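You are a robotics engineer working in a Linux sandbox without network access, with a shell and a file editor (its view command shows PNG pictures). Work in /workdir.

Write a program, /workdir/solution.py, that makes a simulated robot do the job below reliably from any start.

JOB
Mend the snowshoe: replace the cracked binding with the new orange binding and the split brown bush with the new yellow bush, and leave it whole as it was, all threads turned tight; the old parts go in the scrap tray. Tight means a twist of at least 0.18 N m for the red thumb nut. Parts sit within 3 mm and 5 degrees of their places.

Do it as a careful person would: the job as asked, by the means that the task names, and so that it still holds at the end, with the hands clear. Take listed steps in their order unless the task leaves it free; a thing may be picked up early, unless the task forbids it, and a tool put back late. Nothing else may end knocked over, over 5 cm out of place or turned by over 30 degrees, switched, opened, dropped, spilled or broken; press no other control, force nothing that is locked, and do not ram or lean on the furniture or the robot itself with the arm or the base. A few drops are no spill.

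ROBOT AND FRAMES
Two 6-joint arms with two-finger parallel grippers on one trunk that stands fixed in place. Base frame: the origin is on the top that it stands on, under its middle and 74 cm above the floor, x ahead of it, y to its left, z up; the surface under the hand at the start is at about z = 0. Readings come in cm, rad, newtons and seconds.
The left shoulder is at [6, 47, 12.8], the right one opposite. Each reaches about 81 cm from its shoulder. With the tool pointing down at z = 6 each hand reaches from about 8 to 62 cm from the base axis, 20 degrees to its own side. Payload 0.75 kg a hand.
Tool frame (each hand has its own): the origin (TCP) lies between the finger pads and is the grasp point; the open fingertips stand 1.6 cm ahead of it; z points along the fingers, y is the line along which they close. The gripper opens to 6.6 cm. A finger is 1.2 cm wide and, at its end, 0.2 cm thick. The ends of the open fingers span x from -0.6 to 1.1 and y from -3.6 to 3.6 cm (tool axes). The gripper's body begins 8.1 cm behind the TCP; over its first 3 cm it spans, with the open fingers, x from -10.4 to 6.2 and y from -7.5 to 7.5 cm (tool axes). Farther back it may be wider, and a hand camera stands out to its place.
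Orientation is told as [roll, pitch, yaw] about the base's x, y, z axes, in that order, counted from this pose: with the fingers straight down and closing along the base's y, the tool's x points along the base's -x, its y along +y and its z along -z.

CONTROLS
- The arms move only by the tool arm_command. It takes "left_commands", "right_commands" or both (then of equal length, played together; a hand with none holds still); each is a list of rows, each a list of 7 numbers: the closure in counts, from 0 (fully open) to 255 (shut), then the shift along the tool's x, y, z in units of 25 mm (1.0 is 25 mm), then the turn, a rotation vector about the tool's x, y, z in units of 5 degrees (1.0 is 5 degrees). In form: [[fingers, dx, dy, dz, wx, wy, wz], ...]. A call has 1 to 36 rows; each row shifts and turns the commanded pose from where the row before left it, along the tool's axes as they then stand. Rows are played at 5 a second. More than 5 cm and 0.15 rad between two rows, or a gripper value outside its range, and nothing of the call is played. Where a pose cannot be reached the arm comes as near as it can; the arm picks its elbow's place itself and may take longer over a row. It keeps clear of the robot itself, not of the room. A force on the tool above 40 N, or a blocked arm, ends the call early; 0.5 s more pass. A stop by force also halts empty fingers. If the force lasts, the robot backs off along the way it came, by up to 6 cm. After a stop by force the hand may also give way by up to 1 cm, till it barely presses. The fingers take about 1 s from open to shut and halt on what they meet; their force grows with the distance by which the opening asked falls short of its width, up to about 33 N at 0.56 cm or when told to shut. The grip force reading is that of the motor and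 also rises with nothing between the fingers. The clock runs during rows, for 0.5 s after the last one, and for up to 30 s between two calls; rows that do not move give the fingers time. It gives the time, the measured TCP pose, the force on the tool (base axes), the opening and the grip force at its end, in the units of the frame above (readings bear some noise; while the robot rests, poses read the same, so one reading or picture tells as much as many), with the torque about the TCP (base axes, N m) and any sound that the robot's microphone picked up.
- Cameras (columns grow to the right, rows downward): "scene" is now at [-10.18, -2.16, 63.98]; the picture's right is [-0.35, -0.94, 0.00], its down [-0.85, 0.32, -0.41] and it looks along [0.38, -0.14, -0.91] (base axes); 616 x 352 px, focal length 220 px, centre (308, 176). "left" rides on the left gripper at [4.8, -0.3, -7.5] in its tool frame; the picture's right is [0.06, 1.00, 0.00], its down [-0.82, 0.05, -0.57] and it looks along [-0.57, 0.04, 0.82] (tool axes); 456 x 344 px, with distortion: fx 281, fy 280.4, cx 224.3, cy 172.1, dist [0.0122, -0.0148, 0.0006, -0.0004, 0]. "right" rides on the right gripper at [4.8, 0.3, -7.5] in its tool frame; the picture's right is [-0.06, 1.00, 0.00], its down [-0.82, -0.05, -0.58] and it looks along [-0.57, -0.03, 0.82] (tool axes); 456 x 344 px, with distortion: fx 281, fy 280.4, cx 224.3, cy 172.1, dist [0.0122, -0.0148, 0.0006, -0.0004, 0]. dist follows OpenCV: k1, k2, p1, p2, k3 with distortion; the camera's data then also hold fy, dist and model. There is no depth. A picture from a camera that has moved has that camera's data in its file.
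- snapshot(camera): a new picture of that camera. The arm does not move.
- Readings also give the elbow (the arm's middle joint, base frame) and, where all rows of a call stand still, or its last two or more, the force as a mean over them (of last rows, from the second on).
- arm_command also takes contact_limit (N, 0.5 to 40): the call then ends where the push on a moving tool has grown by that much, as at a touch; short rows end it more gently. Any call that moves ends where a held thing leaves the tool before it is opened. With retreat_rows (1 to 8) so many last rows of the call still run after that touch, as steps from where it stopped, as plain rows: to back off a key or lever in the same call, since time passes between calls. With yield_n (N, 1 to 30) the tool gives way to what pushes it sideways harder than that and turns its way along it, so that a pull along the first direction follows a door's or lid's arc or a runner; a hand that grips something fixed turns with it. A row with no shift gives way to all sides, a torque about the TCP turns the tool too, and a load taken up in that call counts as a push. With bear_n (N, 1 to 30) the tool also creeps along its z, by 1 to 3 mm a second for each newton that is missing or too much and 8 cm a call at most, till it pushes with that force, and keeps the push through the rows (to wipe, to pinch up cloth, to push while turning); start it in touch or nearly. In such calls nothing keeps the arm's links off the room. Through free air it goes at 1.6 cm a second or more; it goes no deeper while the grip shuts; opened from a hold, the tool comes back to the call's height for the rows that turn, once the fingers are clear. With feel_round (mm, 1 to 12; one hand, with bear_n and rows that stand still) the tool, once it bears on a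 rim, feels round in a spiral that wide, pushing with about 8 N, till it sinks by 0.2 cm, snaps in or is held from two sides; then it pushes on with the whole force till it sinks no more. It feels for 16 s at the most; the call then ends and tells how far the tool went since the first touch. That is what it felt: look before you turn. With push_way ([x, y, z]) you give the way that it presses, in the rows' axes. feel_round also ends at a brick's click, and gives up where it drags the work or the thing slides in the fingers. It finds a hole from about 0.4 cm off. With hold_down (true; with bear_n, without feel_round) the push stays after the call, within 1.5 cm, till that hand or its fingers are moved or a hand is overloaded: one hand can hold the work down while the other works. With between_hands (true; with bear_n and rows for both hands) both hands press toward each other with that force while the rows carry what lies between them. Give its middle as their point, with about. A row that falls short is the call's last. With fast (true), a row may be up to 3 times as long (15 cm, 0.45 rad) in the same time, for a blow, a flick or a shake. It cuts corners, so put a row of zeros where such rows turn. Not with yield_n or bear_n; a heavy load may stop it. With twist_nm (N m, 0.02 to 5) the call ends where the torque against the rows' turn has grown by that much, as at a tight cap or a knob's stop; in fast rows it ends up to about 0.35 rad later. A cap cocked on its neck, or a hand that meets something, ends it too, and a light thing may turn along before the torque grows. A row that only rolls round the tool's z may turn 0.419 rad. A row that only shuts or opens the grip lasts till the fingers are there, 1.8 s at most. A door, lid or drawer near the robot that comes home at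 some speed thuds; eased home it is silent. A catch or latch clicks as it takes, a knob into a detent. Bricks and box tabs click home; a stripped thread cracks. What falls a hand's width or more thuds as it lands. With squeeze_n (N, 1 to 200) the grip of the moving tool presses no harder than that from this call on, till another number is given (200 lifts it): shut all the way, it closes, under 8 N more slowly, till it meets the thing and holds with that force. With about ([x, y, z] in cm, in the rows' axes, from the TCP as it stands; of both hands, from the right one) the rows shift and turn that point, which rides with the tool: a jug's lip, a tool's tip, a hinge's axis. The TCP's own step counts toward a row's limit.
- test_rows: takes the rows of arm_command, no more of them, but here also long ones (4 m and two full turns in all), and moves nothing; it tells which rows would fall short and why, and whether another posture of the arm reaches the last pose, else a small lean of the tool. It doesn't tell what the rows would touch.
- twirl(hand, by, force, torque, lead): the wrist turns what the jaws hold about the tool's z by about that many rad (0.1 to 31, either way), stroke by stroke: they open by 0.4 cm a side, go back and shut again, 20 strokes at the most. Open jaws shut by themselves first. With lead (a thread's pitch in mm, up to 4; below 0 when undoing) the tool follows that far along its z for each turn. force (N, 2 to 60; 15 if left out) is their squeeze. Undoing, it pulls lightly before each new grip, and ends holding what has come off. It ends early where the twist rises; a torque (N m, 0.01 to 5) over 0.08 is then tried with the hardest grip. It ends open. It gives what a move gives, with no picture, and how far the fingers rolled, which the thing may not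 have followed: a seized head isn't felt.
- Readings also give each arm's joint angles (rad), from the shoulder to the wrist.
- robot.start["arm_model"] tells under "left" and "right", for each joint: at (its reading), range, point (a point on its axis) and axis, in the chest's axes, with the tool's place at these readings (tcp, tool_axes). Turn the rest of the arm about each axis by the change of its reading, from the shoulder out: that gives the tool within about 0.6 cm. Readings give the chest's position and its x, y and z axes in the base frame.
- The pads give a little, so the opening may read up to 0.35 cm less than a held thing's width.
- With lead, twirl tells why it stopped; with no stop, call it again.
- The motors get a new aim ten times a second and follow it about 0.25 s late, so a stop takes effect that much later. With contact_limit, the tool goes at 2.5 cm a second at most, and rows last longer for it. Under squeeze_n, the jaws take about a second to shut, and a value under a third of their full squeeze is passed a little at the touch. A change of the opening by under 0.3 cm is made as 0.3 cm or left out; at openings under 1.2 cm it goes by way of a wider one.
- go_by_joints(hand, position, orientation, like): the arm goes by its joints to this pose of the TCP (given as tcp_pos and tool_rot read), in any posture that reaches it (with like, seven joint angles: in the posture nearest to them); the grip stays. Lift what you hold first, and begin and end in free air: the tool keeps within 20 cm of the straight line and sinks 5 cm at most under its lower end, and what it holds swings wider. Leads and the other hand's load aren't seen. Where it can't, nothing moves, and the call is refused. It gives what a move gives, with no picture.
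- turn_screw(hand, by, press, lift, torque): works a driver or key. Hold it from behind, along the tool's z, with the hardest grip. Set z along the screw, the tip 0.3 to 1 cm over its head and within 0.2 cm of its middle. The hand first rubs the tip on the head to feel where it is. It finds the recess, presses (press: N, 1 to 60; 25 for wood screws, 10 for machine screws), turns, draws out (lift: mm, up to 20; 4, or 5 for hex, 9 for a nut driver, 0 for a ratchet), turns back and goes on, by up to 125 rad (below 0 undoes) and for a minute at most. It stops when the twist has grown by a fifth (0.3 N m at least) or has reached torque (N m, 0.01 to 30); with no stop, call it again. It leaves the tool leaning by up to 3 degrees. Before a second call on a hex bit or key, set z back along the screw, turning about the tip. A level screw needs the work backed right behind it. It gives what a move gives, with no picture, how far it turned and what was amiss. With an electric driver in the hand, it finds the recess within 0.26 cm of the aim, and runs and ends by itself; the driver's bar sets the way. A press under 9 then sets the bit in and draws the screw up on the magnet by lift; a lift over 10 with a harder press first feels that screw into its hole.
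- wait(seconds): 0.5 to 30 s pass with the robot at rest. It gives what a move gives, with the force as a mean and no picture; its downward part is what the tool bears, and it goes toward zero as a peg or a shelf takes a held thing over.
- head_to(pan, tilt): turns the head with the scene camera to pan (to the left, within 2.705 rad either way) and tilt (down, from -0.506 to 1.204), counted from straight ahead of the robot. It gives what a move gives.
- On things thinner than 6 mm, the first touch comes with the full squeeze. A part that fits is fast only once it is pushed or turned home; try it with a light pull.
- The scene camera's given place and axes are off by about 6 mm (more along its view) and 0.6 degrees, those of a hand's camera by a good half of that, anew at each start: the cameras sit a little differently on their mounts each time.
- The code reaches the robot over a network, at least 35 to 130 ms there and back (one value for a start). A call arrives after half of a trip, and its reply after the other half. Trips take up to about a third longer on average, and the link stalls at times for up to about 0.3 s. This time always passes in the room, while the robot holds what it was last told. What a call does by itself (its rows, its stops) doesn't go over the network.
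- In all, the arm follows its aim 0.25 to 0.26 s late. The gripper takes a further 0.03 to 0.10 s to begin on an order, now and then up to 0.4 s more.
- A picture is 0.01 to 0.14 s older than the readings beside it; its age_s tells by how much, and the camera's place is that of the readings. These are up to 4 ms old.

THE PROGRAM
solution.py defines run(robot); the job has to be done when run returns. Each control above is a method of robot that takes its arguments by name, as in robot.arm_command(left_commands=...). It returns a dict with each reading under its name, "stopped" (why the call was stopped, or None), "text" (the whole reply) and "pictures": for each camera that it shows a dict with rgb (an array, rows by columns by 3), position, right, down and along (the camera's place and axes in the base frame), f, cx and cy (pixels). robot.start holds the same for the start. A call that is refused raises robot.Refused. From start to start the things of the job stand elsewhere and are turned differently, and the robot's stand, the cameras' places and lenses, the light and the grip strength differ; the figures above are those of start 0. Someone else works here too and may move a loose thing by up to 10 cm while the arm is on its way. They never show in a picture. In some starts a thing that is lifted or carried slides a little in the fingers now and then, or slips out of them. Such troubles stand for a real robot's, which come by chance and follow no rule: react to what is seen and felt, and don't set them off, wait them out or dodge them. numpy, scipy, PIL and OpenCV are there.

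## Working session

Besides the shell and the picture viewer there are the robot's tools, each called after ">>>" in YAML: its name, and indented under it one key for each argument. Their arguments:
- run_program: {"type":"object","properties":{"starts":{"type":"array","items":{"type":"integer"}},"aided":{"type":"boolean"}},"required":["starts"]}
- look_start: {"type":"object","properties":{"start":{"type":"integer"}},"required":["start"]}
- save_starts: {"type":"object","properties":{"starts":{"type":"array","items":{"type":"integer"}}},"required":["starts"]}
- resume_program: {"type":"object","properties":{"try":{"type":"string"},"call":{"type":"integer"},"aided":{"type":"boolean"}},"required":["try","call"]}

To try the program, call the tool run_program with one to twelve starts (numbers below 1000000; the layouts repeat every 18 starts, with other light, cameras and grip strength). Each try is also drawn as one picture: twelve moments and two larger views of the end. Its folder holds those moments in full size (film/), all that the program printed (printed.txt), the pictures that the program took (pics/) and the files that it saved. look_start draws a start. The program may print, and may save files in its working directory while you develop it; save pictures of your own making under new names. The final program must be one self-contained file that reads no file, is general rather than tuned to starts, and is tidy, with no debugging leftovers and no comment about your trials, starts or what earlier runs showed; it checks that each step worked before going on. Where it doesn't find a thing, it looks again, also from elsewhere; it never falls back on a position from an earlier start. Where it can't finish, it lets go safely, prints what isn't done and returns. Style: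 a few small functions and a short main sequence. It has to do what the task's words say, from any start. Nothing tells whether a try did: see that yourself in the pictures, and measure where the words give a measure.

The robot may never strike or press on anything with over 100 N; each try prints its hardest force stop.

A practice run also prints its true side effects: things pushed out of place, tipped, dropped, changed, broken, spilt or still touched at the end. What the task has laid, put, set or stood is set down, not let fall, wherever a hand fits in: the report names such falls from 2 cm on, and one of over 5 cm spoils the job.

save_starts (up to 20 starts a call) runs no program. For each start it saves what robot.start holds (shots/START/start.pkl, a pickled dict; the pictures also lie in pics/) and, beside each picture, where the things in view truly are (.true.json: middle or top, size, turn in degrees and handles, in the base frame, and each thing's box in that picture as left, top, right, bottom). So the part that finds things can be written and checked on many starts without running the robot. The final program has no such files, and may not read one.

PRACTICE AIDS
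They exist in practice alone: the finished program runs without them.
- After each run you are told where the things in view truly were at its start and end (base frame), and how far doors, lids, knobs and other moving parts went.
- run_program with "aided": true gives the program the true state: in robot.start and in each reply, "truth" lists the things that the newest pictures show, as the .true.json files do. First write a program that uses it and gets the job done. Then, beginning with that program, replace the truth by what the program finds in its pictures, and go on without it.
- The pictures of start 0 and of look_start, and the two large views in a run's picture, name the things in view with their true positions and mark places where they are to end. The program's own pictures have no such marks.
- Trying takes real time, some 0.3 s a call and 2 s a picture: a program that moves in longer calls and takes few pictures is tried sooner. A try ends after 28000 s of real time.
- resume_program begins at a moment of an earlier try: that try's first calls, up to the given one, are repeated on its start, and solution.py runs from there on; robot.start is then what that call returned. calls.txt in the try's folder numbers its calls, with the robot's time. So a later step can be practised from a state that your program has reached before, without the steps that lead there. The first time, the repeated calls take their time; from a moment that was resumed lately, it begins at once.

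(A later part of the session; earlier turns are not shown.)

```bash
cd /workdir && cat job.py
```

```text
from vision import *

# ---------------------------------------------------------------- moving about

HOVER = 11.                 # height of the TCP between places
REACH = 56.                 # how far from its shoulder a hand works upright
ROLL = 2.9                  # how far the wrist rolls either way
OPEN, AJAR, SHUT = 80, 115, 255
STUDS, STUD_TIP = (-5.8, 5.8), 4.7
NUT_FREE = 4.28             # height of a nut that rests on the start of its thread
TIGHT = .36                 # N m at the wrist, of which its own friction takes a little


class Trouble(Exception):
    pass


class Missed(Trouble):
    """A part is not in the hand, or not in its place; it is worth another try."""


class Bench:
    def __init__(self, robot):
        def binding(name, colour):
            return Thing(name, [(SOLE, colour), (BUCKLE, colour)], grip=(0, 5.2, 5.6), width=1.7)

        def bush(name, colour):
            return Thing(name, ring(1.1, 0, 1.2, .35, colour), width=2)
        self.robot = robot
        self.arms = self.left, self.right = Arm(robot, 'left'), Arm(robot, 'right')
        self.shoe, self.tray = Thing('snowshoe', SHOE), Thing('scrap tray', TRAY)
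        self.binding, self.cracked = binding('orange binding', 'orange'), binding('cracked binding', 'grey')
        self.new_bush, self.old_bush = bush('new bush', 'yellow'), bush('sound bush', 'yellow')
        self.split_bush = bush('split bush', 'brown')
        self.nuts = [Thing('nut', NUT, width=2.35) for _ in STUDS]
        self.things = [self.shoe, self.tray, self.binding, self.cracked, self.new_bush, self.old_bush, self.split_bush, *self.nuts]
        self.seats = {self.binding: (0, 0, 2), self.cracked: (0, 0, 2), **{nut: (x, 0, 3.7) for nut, x in zip(self.nuts, STUDS)}}
        self.mounted = {self.cracked, *self.nuts}
        self.shoe_home = None

    def seat(self, part):
        return np.r_[self.shoe.at(*self.seats[part]), self.shoe.pose[3:]]


def at(spot, z):
    return np.r_[spot[:2], z]


def raised(pose, by):
    return pose + [0, 0, by, 0, 0, 0]


def span(a, b):
    return np.linalg.norm(a[..., :2] - b[..., :2], axis=-1)


def azimuth(arm, spot):
    return np.arctan2(spot[1] - arm.shoulder[1], spot[0] - arm.shoulder[0])


def look(arm):
    return View(arm.robot.snapshot(camera=arm.side)['pictures'][arm.side], arm)


def fly(arm, pos, rot):
    """Rises clear of the bench and goes over to a place, staying clear."""
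    height = max(HOVER, 7.5 + (arm.load.grip[2] if arm.load else 0))
    here, axes = arm.pose
    if here[2] < height - 1:
        arm.move(at(here, height), axes, .7 if arm.load else 1.5)
    goal = at(pos, max(pos[2], height))
    for _ in range(3):
        check_load(arm)
        if arm.move(goal, rot):
            return check_load(arm)
    raise Trouble(f'the {arm.side} hand is held up on its way')


def withdraw(arm):
    fly(arm, arm.shoulder + [28, 0, 12], facing(0))


def check_load(arm):
    """Keeps track of the held thing, and notices when it has slipped out."""
    thing = arm.load
    if thing:
        thing.pose = arm.load_pose()
        if arm.gap < thing.width - .7:
            thing.pose[2:5], arm.load = 0, None
            raise Missed(f'the {thing.name} slipped out')


def room(bench, points, *but):
    """How far points are from everything that stands on the table."""
    free = np.ones((400, 400), np.uint8)
    for thing in bench.things:
        if thing not in but and thing.pose.any():
            plan = thing.plan @ turn(UP * thing.pose[5])[:2, :2].T + thing.pose[:2]
            cv2.fillConvexPoly(free, cv2.convexHull(np.int32(2 * plan + 200.5)), 0)
    cv2.circle(free, (200, 200), 10, 0, -1)
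    cells = np.int32(2 * points + 200.5)
    return cv2.distanceTransform(free, cv2.DIST_L2, 5)[cells[..., 1], cells[..., 0]] / 2


def free_place(bench, thing, near, needs):
    """A place on the table near a spot, with room round the thing, where each (arm, point of it) is in reach."""
    yaw = bench.shoe.pose[5]
    axes = turn(UP * yaw)[:2, :2]
    spots = near[:2] + np.mgrid[-15:8:.5, -20:20:.5].reshape(2, -1).T
    score = np.minimum(room(bench, spots[:, None] + thing.plan[::4] @ axes.T, thing).min(1), 4) - .15 * span(spots, near)
    for arm, point in needs:
        score -= 99 * (abs(span(spots + axes @ point[:2], arm.shoulder) - (REACH + 22) / 2) > (REACH - 22) / 2)
    if score.max() < -9:
        raise Trouble(f'there is no room for the {thing.name}')
    return np.r_[spots[score.argmax()], 0, 0, 0, yaw]


# ---------------------------------------------------------------- finding things

def survey(bench, *things):
    """Looks for things with the head's camera, both arms being out of the way."""
    for arm in bench.arms:
        withdraw(arm)
    bench.robot.head_to(pan=0, tilt=1.1)
    view = View(bench.robot.snapshot(camera='scene')['pictures']['scene'])
    for thing in things:
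        x, y, reach, swing = {bench.shoe: (35, 0, 25, .5), bench.tray: (35, 25, 30, 1.6)}.get(thing, (25, -25, 35, np.pi))
        thing.pose = np.array([x, y, 0, 0, 0, 0.])
        sight(bench, thing, view, reach, swing)


def sight(bench, thing, view, reach, swing):
    """Moves the thing to where a view shows it, if it does; its look-alikes are left out."""
    for other in bench.things:
        if other is not thing and other.shape[0][1] == thing.shape[0][1] and other.round and other.pose.any():
            cv2.fillConvexPoly(view.free, np.int32(view.project(np.c_[circle(2), np.full(31, .6)], other.pose)), 0)
    before = thing.pose.copy()
    seen = search(thing, view, reach, swing * (not thing.round)) > (.6 if thing.round else .3)
    if seen and view.arm:
        seen = fit(thing, [view], [1, 1, .2, 0, 0, .1 * (not thing.round)]) > .2
    if not seen:
        thing.pose = before
    return seen


def find(bench, arm, thing):
    """Looks for a loose thing, also from the sides and with the head's camera, till two looks agree."""
    for attempt, (back, height, side) in enumerate(2 * [(7, 15, 0), (7, 15, 0), (10, 22, .7), (10, 22, -.7), (7, 15, 0)]):
        if attempt == 5:
            survey(bench, thing)
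        before, middle = thing.pose.copy(), thing.at(*thing.plan.mean(0), 0)
        yaw = azimuth(arm, middle) + side
        back = np.clip(span(middle, arm.shoulder) - 17, 0, back)
        fly(arm, at(middle - back * np.array([np.cos(yaw), np.sin(yaw), 0]), height), facing(yaw))
        if arm.closure:
            arm.jaws(0)
        view = look(arm)
        if (thing.round and sight(bench, thing, view, 2.5, 0) or sight(bench, thing, view, 14, np.pi)) and span(thing.pose, before) < 2:
            return
    raise Trouble(f'the {thing.name} is not to be found')


def sight_shoe(bench, arm):
    """Measures where the snowshoe is from beside its studs, and gives that view."""
    shoe = bench.shoe
    for back, height, reach in ((8, 13, 1), (8, 13, 12), (10, 22, 14), (8, 13, 4)):
        fly(arm, shoe.at(-back, 0, height), facing(shoe.pose[5]))
        if arm.closure:
            arm.jaws(0)
        view, before = look(arm), shoe.pose.copy()
        search(shoe, view, reach, .04 * reach)
        if fit(shoe, [view], [.5, .5, .03, 0, 0, .03]) < .15:
            shoe.pose = before
        elif span(shoe.pose, before) < 1.5:
            shoe.pose[2] = 0
            for part in bench.mounted:
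                part.pose = bench.seat(part)
            return view
    raise Trouble('the snowshoe is not to be found')


def calibrate(bench):
    """Looks at the snowshoe from several sides with each hand, and learns where the hands truly are."""
    sights = {bench.right: [(-3, 0, 20, 0, 0), (0, 8, 15, -1.4, 0), (-10, -10, 15, .8, -.45), (0, -7, 14, 1.6, 0),
                            (8, 0, 14, 3.1, 0), (-2, 0, 11, 0, 0), (-8, 0, 12, .4, 0)],
              bench.left: [(-3, 20, 20, 0, 0), (0, 24, 13, -1.6, 0), (0, 14, 14, 1.5, 0), (5, 18, 14, -3.1, 0),
                           (0, 16, 17, -1.57, -.3), (-8, 16, 11, -.8, 0)]}
    shoe, start, seen = bench.shoe, bench.shoe.pose.copy(), []
    for arm, places in sights.items():
        others = len(seen)
        for *point, yaw, pitch in places:
            fly(arm, shoe.at(*point), facing(yaw, pitch))
            view, probe = look(arm), Thing(shoe.name, SHOE, shoe.pose)
            search(probe, view, *((3, .1) if len(seen) > others else (6, .2)))
            if fit(probe, [view], [1, 1, 2, .06, .06, .05]) > .04:
                seen.append((view, edges(probe, view, 2)))
                scatter = adjust(bench.arms, shoe, start, seen)
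        if len(seen) < others + 4 or scatter > 1:
            raise Trouble(f'the {arm.side} hand does not see the snowshoe clearly')
        withdraw(arm)


# ---------------------------------------------------------------- handling parts

def grip_turn(bench, arm, thing):
    """The hand's yaw on a thing: in the wrist's range, with room for the fingers, and its bulk off the back of the bench."""
    turns = np.array([0, np.pi]) if not thing.round else np.arange(12) * np.pi / 6
    yaws, spot = thing.pose[5] + turns, thing.at(*thing.grip)
    score = -9. * (np.cos(azimuth(arm, spot) - yaws) < np.cos(ROLL - .1)) - .01 * turns
    if thing.round and thing not in bench.mounted:
        fingers = spot[:2] + np.multiply.outer([-3, 3], np.c_[-np.sin(yaws), np.cos(yaws)])
        score += np.minimum(room(bench, fingers, thing).min(0), 1.5) + .5 * np.cos(yaws) * np.sign(40 - spot[0])
    return turns[score.argmax()]


def grasp(bench, arm, thing):
    """Finds a part, comes down round it, looks at it from close by and shuts the jaws on it."""
    loose = thing not in bench.mounted
    if loose:
        find(bench, arm, thing)
    else:
        sight_shoe(bench, arm)
    twist = grip_turn(bench, arm, thing)
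    if thing.round:
        thing.pose[5], twist = thing.pose[5] + twist, 0

    def hand(above):
        return thing.at(*thing.grip) + above * UP, placed(thing.pose)[0] @ facing(twist)
    fly(arm, *hand(3))
    arm.jaws(OPEN)
    arm.move(*hand(1.5), 1.2)
    if loose and fit(thing, [look(arm)], [.5, .5, .5, *np.multiply([.02, .02, .05], not thing.round)], 1.) < .2:
        raise Missed(f'the {thing.name} is not under the hand')
    arm.move(*hand(0), .5, learn=False)
    arm.centre(*hand(0), tol=.07, tries=3)
    arm.relax()
    arm.jaws(SHUT)
    if abs(arm.gap - thing.width) > .35:
        arm.jaws(OPEN)
        raise Missed(f'the jaws did not shut on the {thing.name}')
    arm.hold(thing)


def inspect(arm):
    """Measures how the held part sits in the fingers."""
    check_load(arm)
    thing = arm.load
    if fit(thing, [look(arm)], [.2, .2, .15, .02, .02, .03 * (not thing.round)]) < .12:
        raise Missed(f'the {thing.name} sits askew in the fingers')
    arm.hold(thing)


def release(arm):
    check_load(arm)
    arm.relax()
    arm.load = None
    arm.jaws(OPEN)


def set_down(arm, pose):
    """Lowers the held part till what is under it takes it over, and lets go."""
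    thing = arm.load
    fly(arm, *arm.hand_for(pose))
    for height, step in ((1.2, 1.2), (-.4, .4)):
        arm.move(*arm.hand_for(raised(pose, height)), step, learn=False)
        check_load(arm)
    for _ in range(3):
        if thing.pose[2] > pose[2] + height + .2:
            break
        height -= .4
        arm.move(*arm.hand_for(raised(pose, height)), .4, learn=False)
        check_load(arm)
    release(arm)


def slip_on(bench, arm, pose):
    """Lowers the held part over its studs, down to a pose, and lets go once it is there."""
    thing = arm.load
    entry, holes = STUD_TIP - pose[2], [0] if thing.round else STUDS
    fly(arm, *arm.hand_for(pose))
    for nudge in [(0, 0), (0, 0), *circle(.12, 5), *circle(.22, 6)]:
        goal = pose + [*nudge, 0, 0, 0, 0]
        arm.move(*arm.hand_for(raised(goal, entry + 1)), 1)
        inspect(arm)
        hand = arm.hand_for(raised(goal, entry + .25))
        arm.move(*hand, .3, learn=False)
        arm.centre(*hand, 6 * (not thing.round))
        arm.move(*arm.hand_for(raised(goal, entry - .45)), .2, learn=False)
        arm.play(arm.aim + np.outer([.5, 1, .5, 0, -.5, -1, -.5, 0], [0, 0, 0, 0, 0, .45 if thing.round else .025]))
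        inspect(arm)
        if max(thing.at(x, 0, 0)[2] for x in holes) < STUD_TIP - .22:
            arm.move(*arm.hand_for(raised(at_height(thing.pose, pose), -.15)), .3, learn=False)
            return release(arm)
    raise Missed(f'the {thing.name} does not go over the studs')


def at_height(now, pose):
    return np.r_[now[:2], pose[2:]]


def persist(bench, arm, action):
    """Runs an action, and runs it again when a part was missed."""
    for tries_left in (3, 2, 1, 0):
        try:
            return action()
        except Missed as miss:
            if not tries_left:
                raise
            print(f'Trying again: {miss}.')
            put_aside(bench, arm)


def put_aside(bench, arm):
    """Sets down what the hand holds, if anything, beside the snowshoe's toe."""
    if arm.load:
        set_down(arm, free_place(bench, arm.load, bench.shoe.at(-15, -10, 0), [(arm, arm.load.grip)]))


def take(bench, arm, thing):
    grasp(bench, arm, thing)
    bench.mounted.discard(thing)


def shift(bench, arm, thing, pose):
    def action():
        take(bench, arm, thing)
        set_down(arm, pose)
    persist(bench, arm, action)


def park(bench, thing):
    arm = bench.right
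    shift(bench, arm, thing, free_place(bench, thing, bench.shoe.at(-15, -10, 0), [(arm, thing.grip)]))


def scrap(bench, thing, place):
    """Lays a part in the tray. What the left hand cannot reach is first brought over by the right."""
    left, right, tray = bench.left, bench.right, bench.tray
    if span(thing.at(*thing.grip), left.shoulder) > REACH:
        shift(bench, right, thing, free_place(bench, thing, np.array([15, -2]), [(arm, thing.grip) for arm in bench.arms]))
    withdraw(right)
    for _ in range(3):
        find(bench, left, tray)
        yaw = (tray.pose[5] + np.pi / 2) % np.pi - np.pi / 2
        tray.pose[5] = yaw
        shift(bench, left, thing, np.r_[at(tray.at(*place, 0), .4), 0, 0, yaw - np.pi / 2])
        find(bench, left, tray)
        if all(abs((thing.at(*thing.plan.mean(0), 0) - tray.pose[:3]) @ placed(tray.pose)[0])[:2] < (12, 8)):
            return withdraw(left)
    raise Trouble(f'the {thing.name} does not stay in the tray')


def mount(bench, thing):
    """Puts a part on its studs, and checks that it lies there."""
    arm, rests = bench.right, NUT_FREE - 3.7 if thing in bench.nuts else 0

    def action():
        take(bench, arm, thing)
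        slip_on(bench, arm, raised(bench.seat(thing), rests))
        view = sight_shoe(bench, arm)
        thing.pose = pose = raised(bench.seat(thing), rests)
        if fit(thing, [view], [.3, .3, .3, 0, 0, .03]) < .2 or np.linalg.norm(thing.pose - pose) > .5:
            raise Missed(f'the {thing.name} is not in its place')
    persist(bench, arm, action)
    bench.mounted.add(thing)


def hold_shoe(bench):
    """The left hand pins the snowshoe's heel to the table."""
    arm, spot, rot = bench.left, bench.shoe.at(0, 22.5, 2.85), facing(bench.shoe.pose[5] + np.pi / 2)
    fly(arm, spot, rot)
    arm.jaws(200)
    arm.move(spot + UP, rot, 1.5)
    arm.move(spot - .9 * UP, rot, .4, learn=False)


def drag_shoe(bench, pose):
    """The left hand slides the snowshoe by its binding."""
    arm, shoe = bench.left, bench.shoe
    binding = bench.cracked if bench.cracked in bench.mounted else bench.binding
    withdraw(bench.right)
    for _ in range(3):
        persist(bench, arm, lambda: grasp(bench, arm, binding))
        arm.move(*arm.hand_for(raised(pose, 2)), .6, learn=False)
        shoe.pose[[0, 1, 5]] = arm.load_pose()[[0, 1, 5]]
        release(arm)
        sight_shoe(bench, arm)
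        if span(shoe.pose, pose) < 1 and abs(shoe.pose[5] - pose[5]) < .1:
            return withdraw(arm)
    raise Trouble('the snowshoe does not slide')


# ---------------------------------------------------------------- turning nuts

def straddle(bench, nut, roll):
    """Brings the open jaws down round a nut on its stud, with the wrist rolled to where a stroke begins."""
    arm, spot = bench.right, nut.at(0, 0, 1.7)
    rot = facing(azimuth(arm, spot) - roll)
    fly(arm, spot, rot)
    arm.jaws(OPEN)
    arm.move(spot, rot, .8)


def regrip(arm, nut, roll):
    arm.jaws(AJAR)
    if abs(arm.aim[5] - roll) > .2:
        arm.roll(roll)
    arm.centre(nut.pose[:3], arm.pose[1], tol=.07, tries=3)
    arm.relax()
    arm.jaws(SHUT)
    if abs(arm.gap - nut.width) > .35:
        arm.jaws(OPEN)
        raise Missed('the jaws did not shut on the nut')


def nut_height(arm, nut):
    """Opens the jaws and sees how high the nut sits."""
    arm.relax()
    arm.jaws(OPEN)
    if fit(nut, [look(arm)], [.05, .05, .5, 0, 0, 0]) < .2:
        raise Missed('the nut is not on its stud')
    return nut.pose[2]


def unscrew(bench, nut):
    arm = bench.right
    sight_shoe(bench, arm)
    straddle(bench, nut, ROLL)
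    for strokes in (8, 3, 3, 3):
        for _ in range(strokes):
            regrip(arm, nut, ROLL)
            arm.roll(-ROLL)
        if nut_height(arm, nut) > NUT_FREE - .15:
            bench.seats[nut] = (*bench.seats[nut][:2], NUT_FREE)
            return
    raise Trouble('a nut does not come undone')


def tighten(bench, nut):
    """Runs a nut down till the twist rises, then turns it in small steps till it is tight."""
    arm = bench.right
    straddle(bench, nut, -ROLL)
    for stroke in range(16):
        regrip(arm, nut, -ROLL)
        arm.play([arm.q + arm.lead(arm.q, np.array([0, 1, 0, 0, 0, 0]))], 0)
        if arm.roll(ROLL, .41 if stroke < 5 else .2, twist_nm=.12):
            arm.relax()
            continue
        arm.relax()
        if arm.q[5] > ROLL - 1:
            regrip(arm, nut, 0)
        twists = [0]
        while len(twists) < 14 and np.mean(twists[-2:]) < TIGHT:
            arm.roll(arm.aim[5] + .07, rest=2)
            twists.append(arm.reply[arm.side + '_ft_torque'][2])
        if np.mean(twists[-2:]) >= TIGHT:
            if nut_height(arm, nut) > bench.seat(nut)[2] + .25:
                raise Trouble('a nut jams before it is down')
            return
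        arm.relax()
    raise Trouble('a nut does not come tight')


# ---------------------------------------------------------------- the job

def get_bearings(bench):
    survey(bench, bench.shoe, bench.tray, bench.binding, bench.new_bush)
    calibrate(bench)
    for thing in (bench.new_bush, bench.binding):
        find(bench, bench.right, thing)


def bring_shoe_in_reach(bench):
    shoe, right = bench.shoe, bench.right
    needs = [(right, np.array([STUDS[1], 0, 0])), (right, bench.binding.grip)]
    if any(span(shoe.at(*point), arm.shoulder) > REACH for arm, point in needs):
        bench.shoe_home = shoe.pose.copy()
        drag_shoe(bench, free_place(bench, shoe, shoe.pose, needs))


def take_off_nuts(bench):
    hold_shoe(bench)
    for nut in bench.nuts:
        seat = bench.seats[nut]
        persist(bench, bench.right, lambda: unscrew(bench, nut))
        park(bench, nut)
        bench.seats[nut] = seat


def take_off_bushes(bench):
    view, shoe = sight_shoe(bench, bench.right), bench.shoe
    tops = np.array([view.project(np.c_[circle(.75) + [x, 0], np.full(31, 3.7)], shoe.pose) for x in STUDS])
    split, sound = (STUDS[i] for i in np.argsort(tint(sample(view.rgb, tops), 'yellow').mean(1)))
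    for bush, x in ((bench.split_bush, split), (bench.new_bush, split), (bench.old_bush, sound)):
        bench.seats[bush] = (x, 0, 2.5)
    bench.mounted |= {bench.split_bush, bench.old_bush}
    park(bench, bench.old_bush)
    withdraw(bench.left)
    scrap(bench, bench.split_bush, (5.5, -6))


def scrap_cracked_binding(bench):
    scrap(bench, bench.cracked, (-3.5, 0))


def fit_new_binding(bench):
    hold_shoe(bench)
    sight_shoe(bench, bench.right)
    mount(bench, bench.binding)


def fit_bushes(bench):
    for bush in (bench.new_bush, bench.old_bush):
        mount(bench, bush)


def fit_and_tighten_nuts(bench):
    for nut in bench.nuts:
        mount(bench, nut)
        persist(bench, bench.right, lambda: tighten(bench, nut))
        sight_shoe(bench, bench.right)


def put_shoe_back(bench):
    withdraw(bench.left)
    if bench.shoe_home is not None:
        drag_shoe(bench, bench.shoe_home)


STEPS = [get_bearings, bring_shoe_in_reach, take_off_nuts, take_off_bushes, scrap_cracked_binding,
         fit_new_binding, fit_bushes, fit_and_tighten_nuts, put_shoe_back]


def clear_hands(bench):
    for arm in bench.arms:
        for action in (lambda: put_aside(bench, arm), lambda: arm.jaws(OPEN), lambda: withdraw(arm)):
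            try:
                action()
            except (Trouble, bench.robot.Refused) as trouble:
                print(f'While clearing the hands: {trouble}.')


def run(robot):
    bench, steps = Bench(robot), list(STEPS)
    try:
        while steps:
            steps[0](bench)
            steps.pop(0)
        print('The snowshoe is mended.')
    except (Trouble, robot.Refused) as trouble:
        print(f'Stopped: {trouble}. Not done:', ', '.join(step.__name__.replace('_', ' ') for step in steps))
    clear_hands(bench)
```

```bash
cd /workdir && cat vision.py && cat lg.sh
```

```text
import cv2
from core import *

# ---------------------------------------------------------------- shapes
# A shape is a list of (silhouette, colour). A silhouette takes the eye's place and gives
# outline points with their directions, the thing lying to the left. Lengths are in cm.


def mirrored(half):
    """Closes the right half of an outline."""
    half = np.array(half, float)
    return np.r_[half, half[::-1] * np.r_[-1, np.ones(half.shape[1] - 1)]]


def circle(radius, n=31):
    angles = np.arange(n) * 2 * np.pi / n
    return radius * np.c_[np.cos(angles), np.sin(angles)]


def spread(corners, gap, margin=0., closed=True):
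    """Points along a polygon's sides, each with the direction of its side."""
    points, ways = [], []
    for a, b in zip(corners, np.roll(corners, -1, axis=0) if closed else corners[1:]):
        length = np.linalg.norm(b - a)
        n = max(round((length - 2 * margin) / gap), 1)
        along = margin + (np.arange(n) + .5) / n * (length - 2 * margin)
        points += [a + (b - a) * s / length for s in along]
        ways += [(b - a) / length] * n
    return np.array(points), np.array(ways)


def prism(corners, low, high, gap=.4, margin=0., closed=True):
    """An upright prism: the foot of the walls that face the eye, the rim of the others."""
    points, ways = spread(np.array(corners, float), gap, margin, closed)

    def silhouette(eye):
        to_eye = eye[:2] - points
        faces_eye = to_eye[:, 0] * ways[:, 1] > to_eye[:, 1] * ways[:, 0]
        return np.c_[points, np.where(faces_eye, low, high)], np.c_[ways, 0 * faces_eye]
    return silhouette


def tube(corners, radius):
    points, ways = spread(corners, .5, .8)
    points, ways = np.r_[points, points], np.r_[ways, -ways]

    def silhouette(eye):
        out = np.cross(ways, eye - points)
        return points + radius * out / np.linalg.norm(out, axis=1, keepdims=True), ways
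    return silhouette


def ledge(a, b, low, high):
    return prism([a, b], low, high, .25, closed=False)


def ring(radius, low, high, bore, colour):
    return [(prism(circle(radius), low, high), colour), (prism(circle(bore, 14)[::-1], high, high), 'light')]


FINGER = np.array([[-1.574, 1.782, 2], [-.884, .022, -1.671], [.072, -.044, -1.52], [1.266, .272, 2]])
SHOE = [(tube(mirrored([[1.79, -16.82, 4.28], [5.2, -14.01, 2.67], [7.79, -8.56, .85], [8.81, -1.49, .81],
                        [8.59, 10.47, .8], [5.8, 21.47, .77], [2.2, 25.97, .77]]), .742), 'blue'),
        *[(ledge([x, 3.98], [x + 4, 3.98], .91, 1.24), 'dark') for x in (-7.4, 3.4)],
        *[(ledge([x, -8.55], [x - 3.2, -8.55], .64, 1.3), 'dark') for x in (-3.4, 6.6)]]
SOLE = prism(mirrored([[1.3, -6.5], [2.79, -4.9], [2.89, -1.38], [7.11, -1.38], [7.11, 1.38], [2.9, 1.38], [2.76, 11.5], [1.3, 13.5]]),
             0, .5, .3, .2)
BUCKLE = prism(mirrored([[1.08, 4.36], [1.08, 6.04]]), 5.15, 5.42, .2, .2)
TRAY = [(prism(mirrored([[12.5, -9.5], [13.5, -8.5], [13.5, 8.5], [12.5, 9.5]]), 0, 3.5, 1.), 'grey')]
NUT = ring(1.27, .37, 1.5, .31, 'red')

# ---------------------------------------------------------------- seeing


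def tint(rgb, colour):
    """How strongly pixels have the colour; a thing stands out from its ground by 1 or more."""
    light = rgb.max(-1) + 10
    r, g, b = np.moveaxis(rgb, -1, 0) / light
    shade = np.log(265 / light)
    return np.maximum(0, {'blue': lambda: (b - r - .05) / .2,
                          'red': lambda: (r - 2 * g + b - .1) / .2,
                          'yellow': lambda: (2 * g - r - b - .1) / .15,
                          'orange': lambda: (2 * r - 3 * g + b - .05 - 15 / light) / .2,
                          'brown': lambda: shade / .3 * (abs(g - b - .25) < .15) * (r - g < .45),
                          'grey': lambda: (.65 - abs(r - b)) / .15,
                          'light': lambda: (2 - shade) / .25,
                          'dark': lambda: (shade - .4) / .5,
                          'wood': lambda: (r - b - .08) / .12}[colour]())


class Thing:
    """grip is where the TCP goes to hold it, width the opening of the jaws that hold it."""

    def __init__(self, name, shape, pose=(0, 0, 0, 0, 0, 0), grip=(0, 0, 1.8), width=0.):
        self.name, self.shape, self.pose = name, shape, np.array(pose, float)
        self.grip, self.width = np.array(grip, float), width
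        self.plan = shape[0][0](UP * 1e3)[0][:, :2]
        self.round = np.ptp(self.plan) < 3

    def at(self, *point):
        rot, origin = placed(self.pose)
        return origin + rot @ point

    def outlines(self, view):
        rot, origin = placed(self.pose)
        eye = (view.frame()[1] - origin) @ rot
        return [(*silhouette(eye), colour) for silhouette, colour in self.shape]


class View:
    """A picture. A hand's camera is placed by the arm's present calibration."""

    def __init__(self, picture, arm=None):
        self.picture, self.arm = picture, arm
        self.rgb = cv2.GaussianBlur(picture['rgb'].astype(np.float32), (0, 0), .6)
        self.axes = Rot.from_matrix(np.transpose([picture[k] for k in ('right', 'down', 'along')])).as_matrix()
        self.eye = np.array(picture['position'], float)
        self.free = np.pad(np.ones(np.subtract(self.rgb.shape[:2], 8), np.float32), 4)
        if arm:
            self.q = arm.q.copy()
            pos, rot = arm.fk(self.q)
            self.axes, self.eye = rot.T @ self.axes, (self.eye - pos) @ rot
            self.mask_fingers()

    def mask_fingers(self):
        pos, rot = self.arm.pose
        for side in (1, -1):
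            corners = self.project((FINGER + [0, self.arm.gap / 2, 0]) * [1, side, 1], pose_of(rot @ DOWN, pos))
            corners[[0, 3]] += 20 * (corners[[0, 3]] - corners[[1, 2]])
            cv2.fillPoly(self.free, [np.int32(corners)], 0)
            cv2.polylines(self.free, [np.int32(corners)], False, 0, 5)

    def frame(self):
        if not self.arm:
            return self.axes, self.eye
        pos, rot = self.arm.fk(self.q + self.arm.offset)
        return rot @ turn(self.arm.mount[3:]) @ self.axes, pos + rot @ (self.eye + self.arm.mount[:3])

    def project(self, points, pose):
        """Pixels of points that are given in the frame of a pose, or of each of many poses."""
        (axes, eye), (rot, origin), lens = self.frame(), placed(pose), self.picture
        seen = points @ (rot.swapaxes(-1, -2) @ axes) + ((origin - eye) @ axes)[..., None, :]
        x, y = (np.clip(seen[..., i] / np.maximum(seen[..., 2], 1), -1.6, 1.6) for i in (0, 1))
        k1, k2, p1, p2, _ = lens.get('dist', np.zeros(5))
        r2 = x * x + y * y
        bend = 1 + r2 * (k1 + r2 * k2) + 2 * (p1 * y + p2 * x)
        return np.stack([(x * bend + p2 * r2) * lens['f'] + lens['cx'],
                         (y * bend + p1 * r2) * lens.get('fy', lens['f']) + lens['cy']], -1)

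    def normals(self, points, ways, pose):
        """Pixels of outline points, the outward direction at each, and the pixels to a cm there."""
        pixels = self.project(points, pose)
        along = (self.project(points + .02 * ways, pose) - pixels) / .02
        scale = np.linalg.norm(along, axis=-1, keepdims=True) + 1e-6
        return pixels, along[..., ::-1] * [-1, 1] / scale, scale


def sample(image, pixels):
    return cv2.remap(image, pixels.astype(np.float32), None, cv2.INTER_LINEAR)


def search(thing, view, reach, swing):
    """Moves the thing, by up to reach and swing, to where its colour stands out along most of its outline."""
    points, ways, colour = thing.outlines(view)[0]
    points, ways = (part[::len(part) // 70 + 1] for part in (points, ways))
    mine = tint(view.rgb, colour)
    inside, outside = mine * view.free, mine + 9 * (1 - view.free)
    rng = np.random.default_rng(0)
    span = np.array([reach, reach, 0, 0, 0, swing])
    poses = thing.pose + span * rng.uniform(-1, 1, (int(np.clip(reach ** 2 * (20 + 40 * swing), 600, 20000)), 6))
    for step in (1.5, .8, .4, .2, .1):
        pixels, out, scale = view.normals(points, ways, poses)
        lead = sample(inside, pixels - .45 * scale * out) - sample(outside, pixels + .6 * scale * out)
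        score = np.clip(lead, 0, 1).mean(1)
        best = poses[np.argsort(-score)[:30]]
        jitter = np.minimum(span, step * np.array([1, 1, 0, 0, 0, .12])) * rng.normal(size=(600, 6))
        poses = np.r_[best, np.repeat(best, 20, axis=0) + jitter]
    thing.pose = best[0]
    return score.max()


def trace(view, pose, points, ways, colour, reach):
    """For each outline point: whether an edge of the colour lies within reach pixels, where, and its normal."""
    pixels, out, _ = view.normals(points, ways, pose)
    steps = np.arange(-reach - 3, reach + 3.1, .5)
    lines = pixels[:, None] + out[:, None] * steps[:, None]
    rgb, free = sample(view.rgb, lines), sample(view.free, lines)[:, 6:-6]
    mine = tint(rgb, colour)
    fits = np.clip(np.minimum(mine[:, :-12] - mine[:, 12:], 3 * (mine[:, 4:-8] - mine[:, 8:-4])), 0, 1) * free
    if colour in ('blue', 'grey', 'dark'):
        fits *= tint(rgb[:, 12:], 'wood') > 1
    slope = np.linalg.norm(rgb[:, 7:-5] - rgb[:, 5:-7], axis=2)
    rows, best = np.arange(len(points)), (fits * slope)[:, 1:-1].argmax(1) + 1
    before, peak, after = (slope[rows, best + i] for i in (-1, 0, 1))
    good = (fits[rows, best] > .5) & (peak >= np.maximum(before, after)) & (peak > 6)
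    shift = steps[best + 6] + .25 * (after - before) / np.maximum(2 * peak - before - after, 1e-3)
    return good, pixels + out * shift[:, None], out


def edges(thing, view, reach):
    """The thing's outline points that have an edge near them, those edges, and their normals."""
    parts = [(part[0], *trace(view, thing.pose, *part, reach)) for part in thing.outlines(view)]
    points, good, pixels, out = map(np.concatenate, zip(*parts))
    return points[good], pixels[good], out[good]


def misfit(view, found, pose):
    points, pixels, out = found
    return ((view.project(points, pose) - pixels) * out).sum(1)


def solve(misses, x, scatter, rounds):
    """Least squares that discounts misses beyond scatter and keeps x near zero."""
    for _ in range(rounds):
        miss = misses(x)
        slope = np.array([misses(x + nudge) - miss for nudge in 1e-3 * np.eye(len(x))]) / 1e-3
        weighted = slope / (scatter ** 2 + miss ** 2)
        x = x - np.linalg.solve(weighted @ slope.T + np.eye(len(x)), weighted @ miss + x)
    return x, abs(misses(x))


def fit(thing, views, slack, off=.7):
    """Refines a pose that is up to off cm wrong, each part by about its slack; gives the share of outline that matches."""
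    start, slack, x = thing.pose.copy(), np.array(slack, float), np.zeros(6)
    widest = off * views[0].picture['f'] / np.linalg.norm(views[0].frame()[1] - start[:3])
    for reach in [*np.geomspace(max(widest, 3), 2, 5).round(), 2]:
        found = [edges(thing, view, reach) for view in views]
        x, misses = solve(lambda x: np.concatenate([misfit(view, part, start + slack * x) for view, part in zip(views, found)]),
                          x, .3 * reach, 3)
        thing.pose = start + slack * x
    return (misses < 1.2).sum() / sum(len(part[0]) for view in views for part in thing.outlines(view))


def adjust(arms, shoe, start, seen):
    """Finds the joint offsets, the cameras' seats and the snowshoe's place that explain all the edges seen."""
    def misses(x):
        for arm, part in zip(arms, (x[:12], x[12:24])):
            arm.offset, arm.mount = .04 * part[:6], [.4, .4, .4, .006, .006, 0] * part[6:]
        shoe.pose = start + [1.5, 1.5, 0, 0, 0, .03] * x[24:]
        return np.concatenate([misfit(*part, shoe.pose) for part in seen])
    x = np.zeros(30)
    for scatter in (30, 8, 2, 1):
        x, miss = solve(misses, x, scatter, 2)
    return np.median(miss)
#!/bin/bash
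# lg.sh run from to [filter-out regex] : compact log between call numbers
awk -v a=$2 -v b=$3 '$1>=a && $1<=b' runs/$1/log.txt | grep -Ev "${4:-zzzz}" | sed -E 's/^ *([0-9]+) +[0-9.]+ /\1/; s/  +/ /g; s/\[ /[/g; s/ \]/]/g; s/ truetilt 0//' | cut -c1-${5:-150}
```

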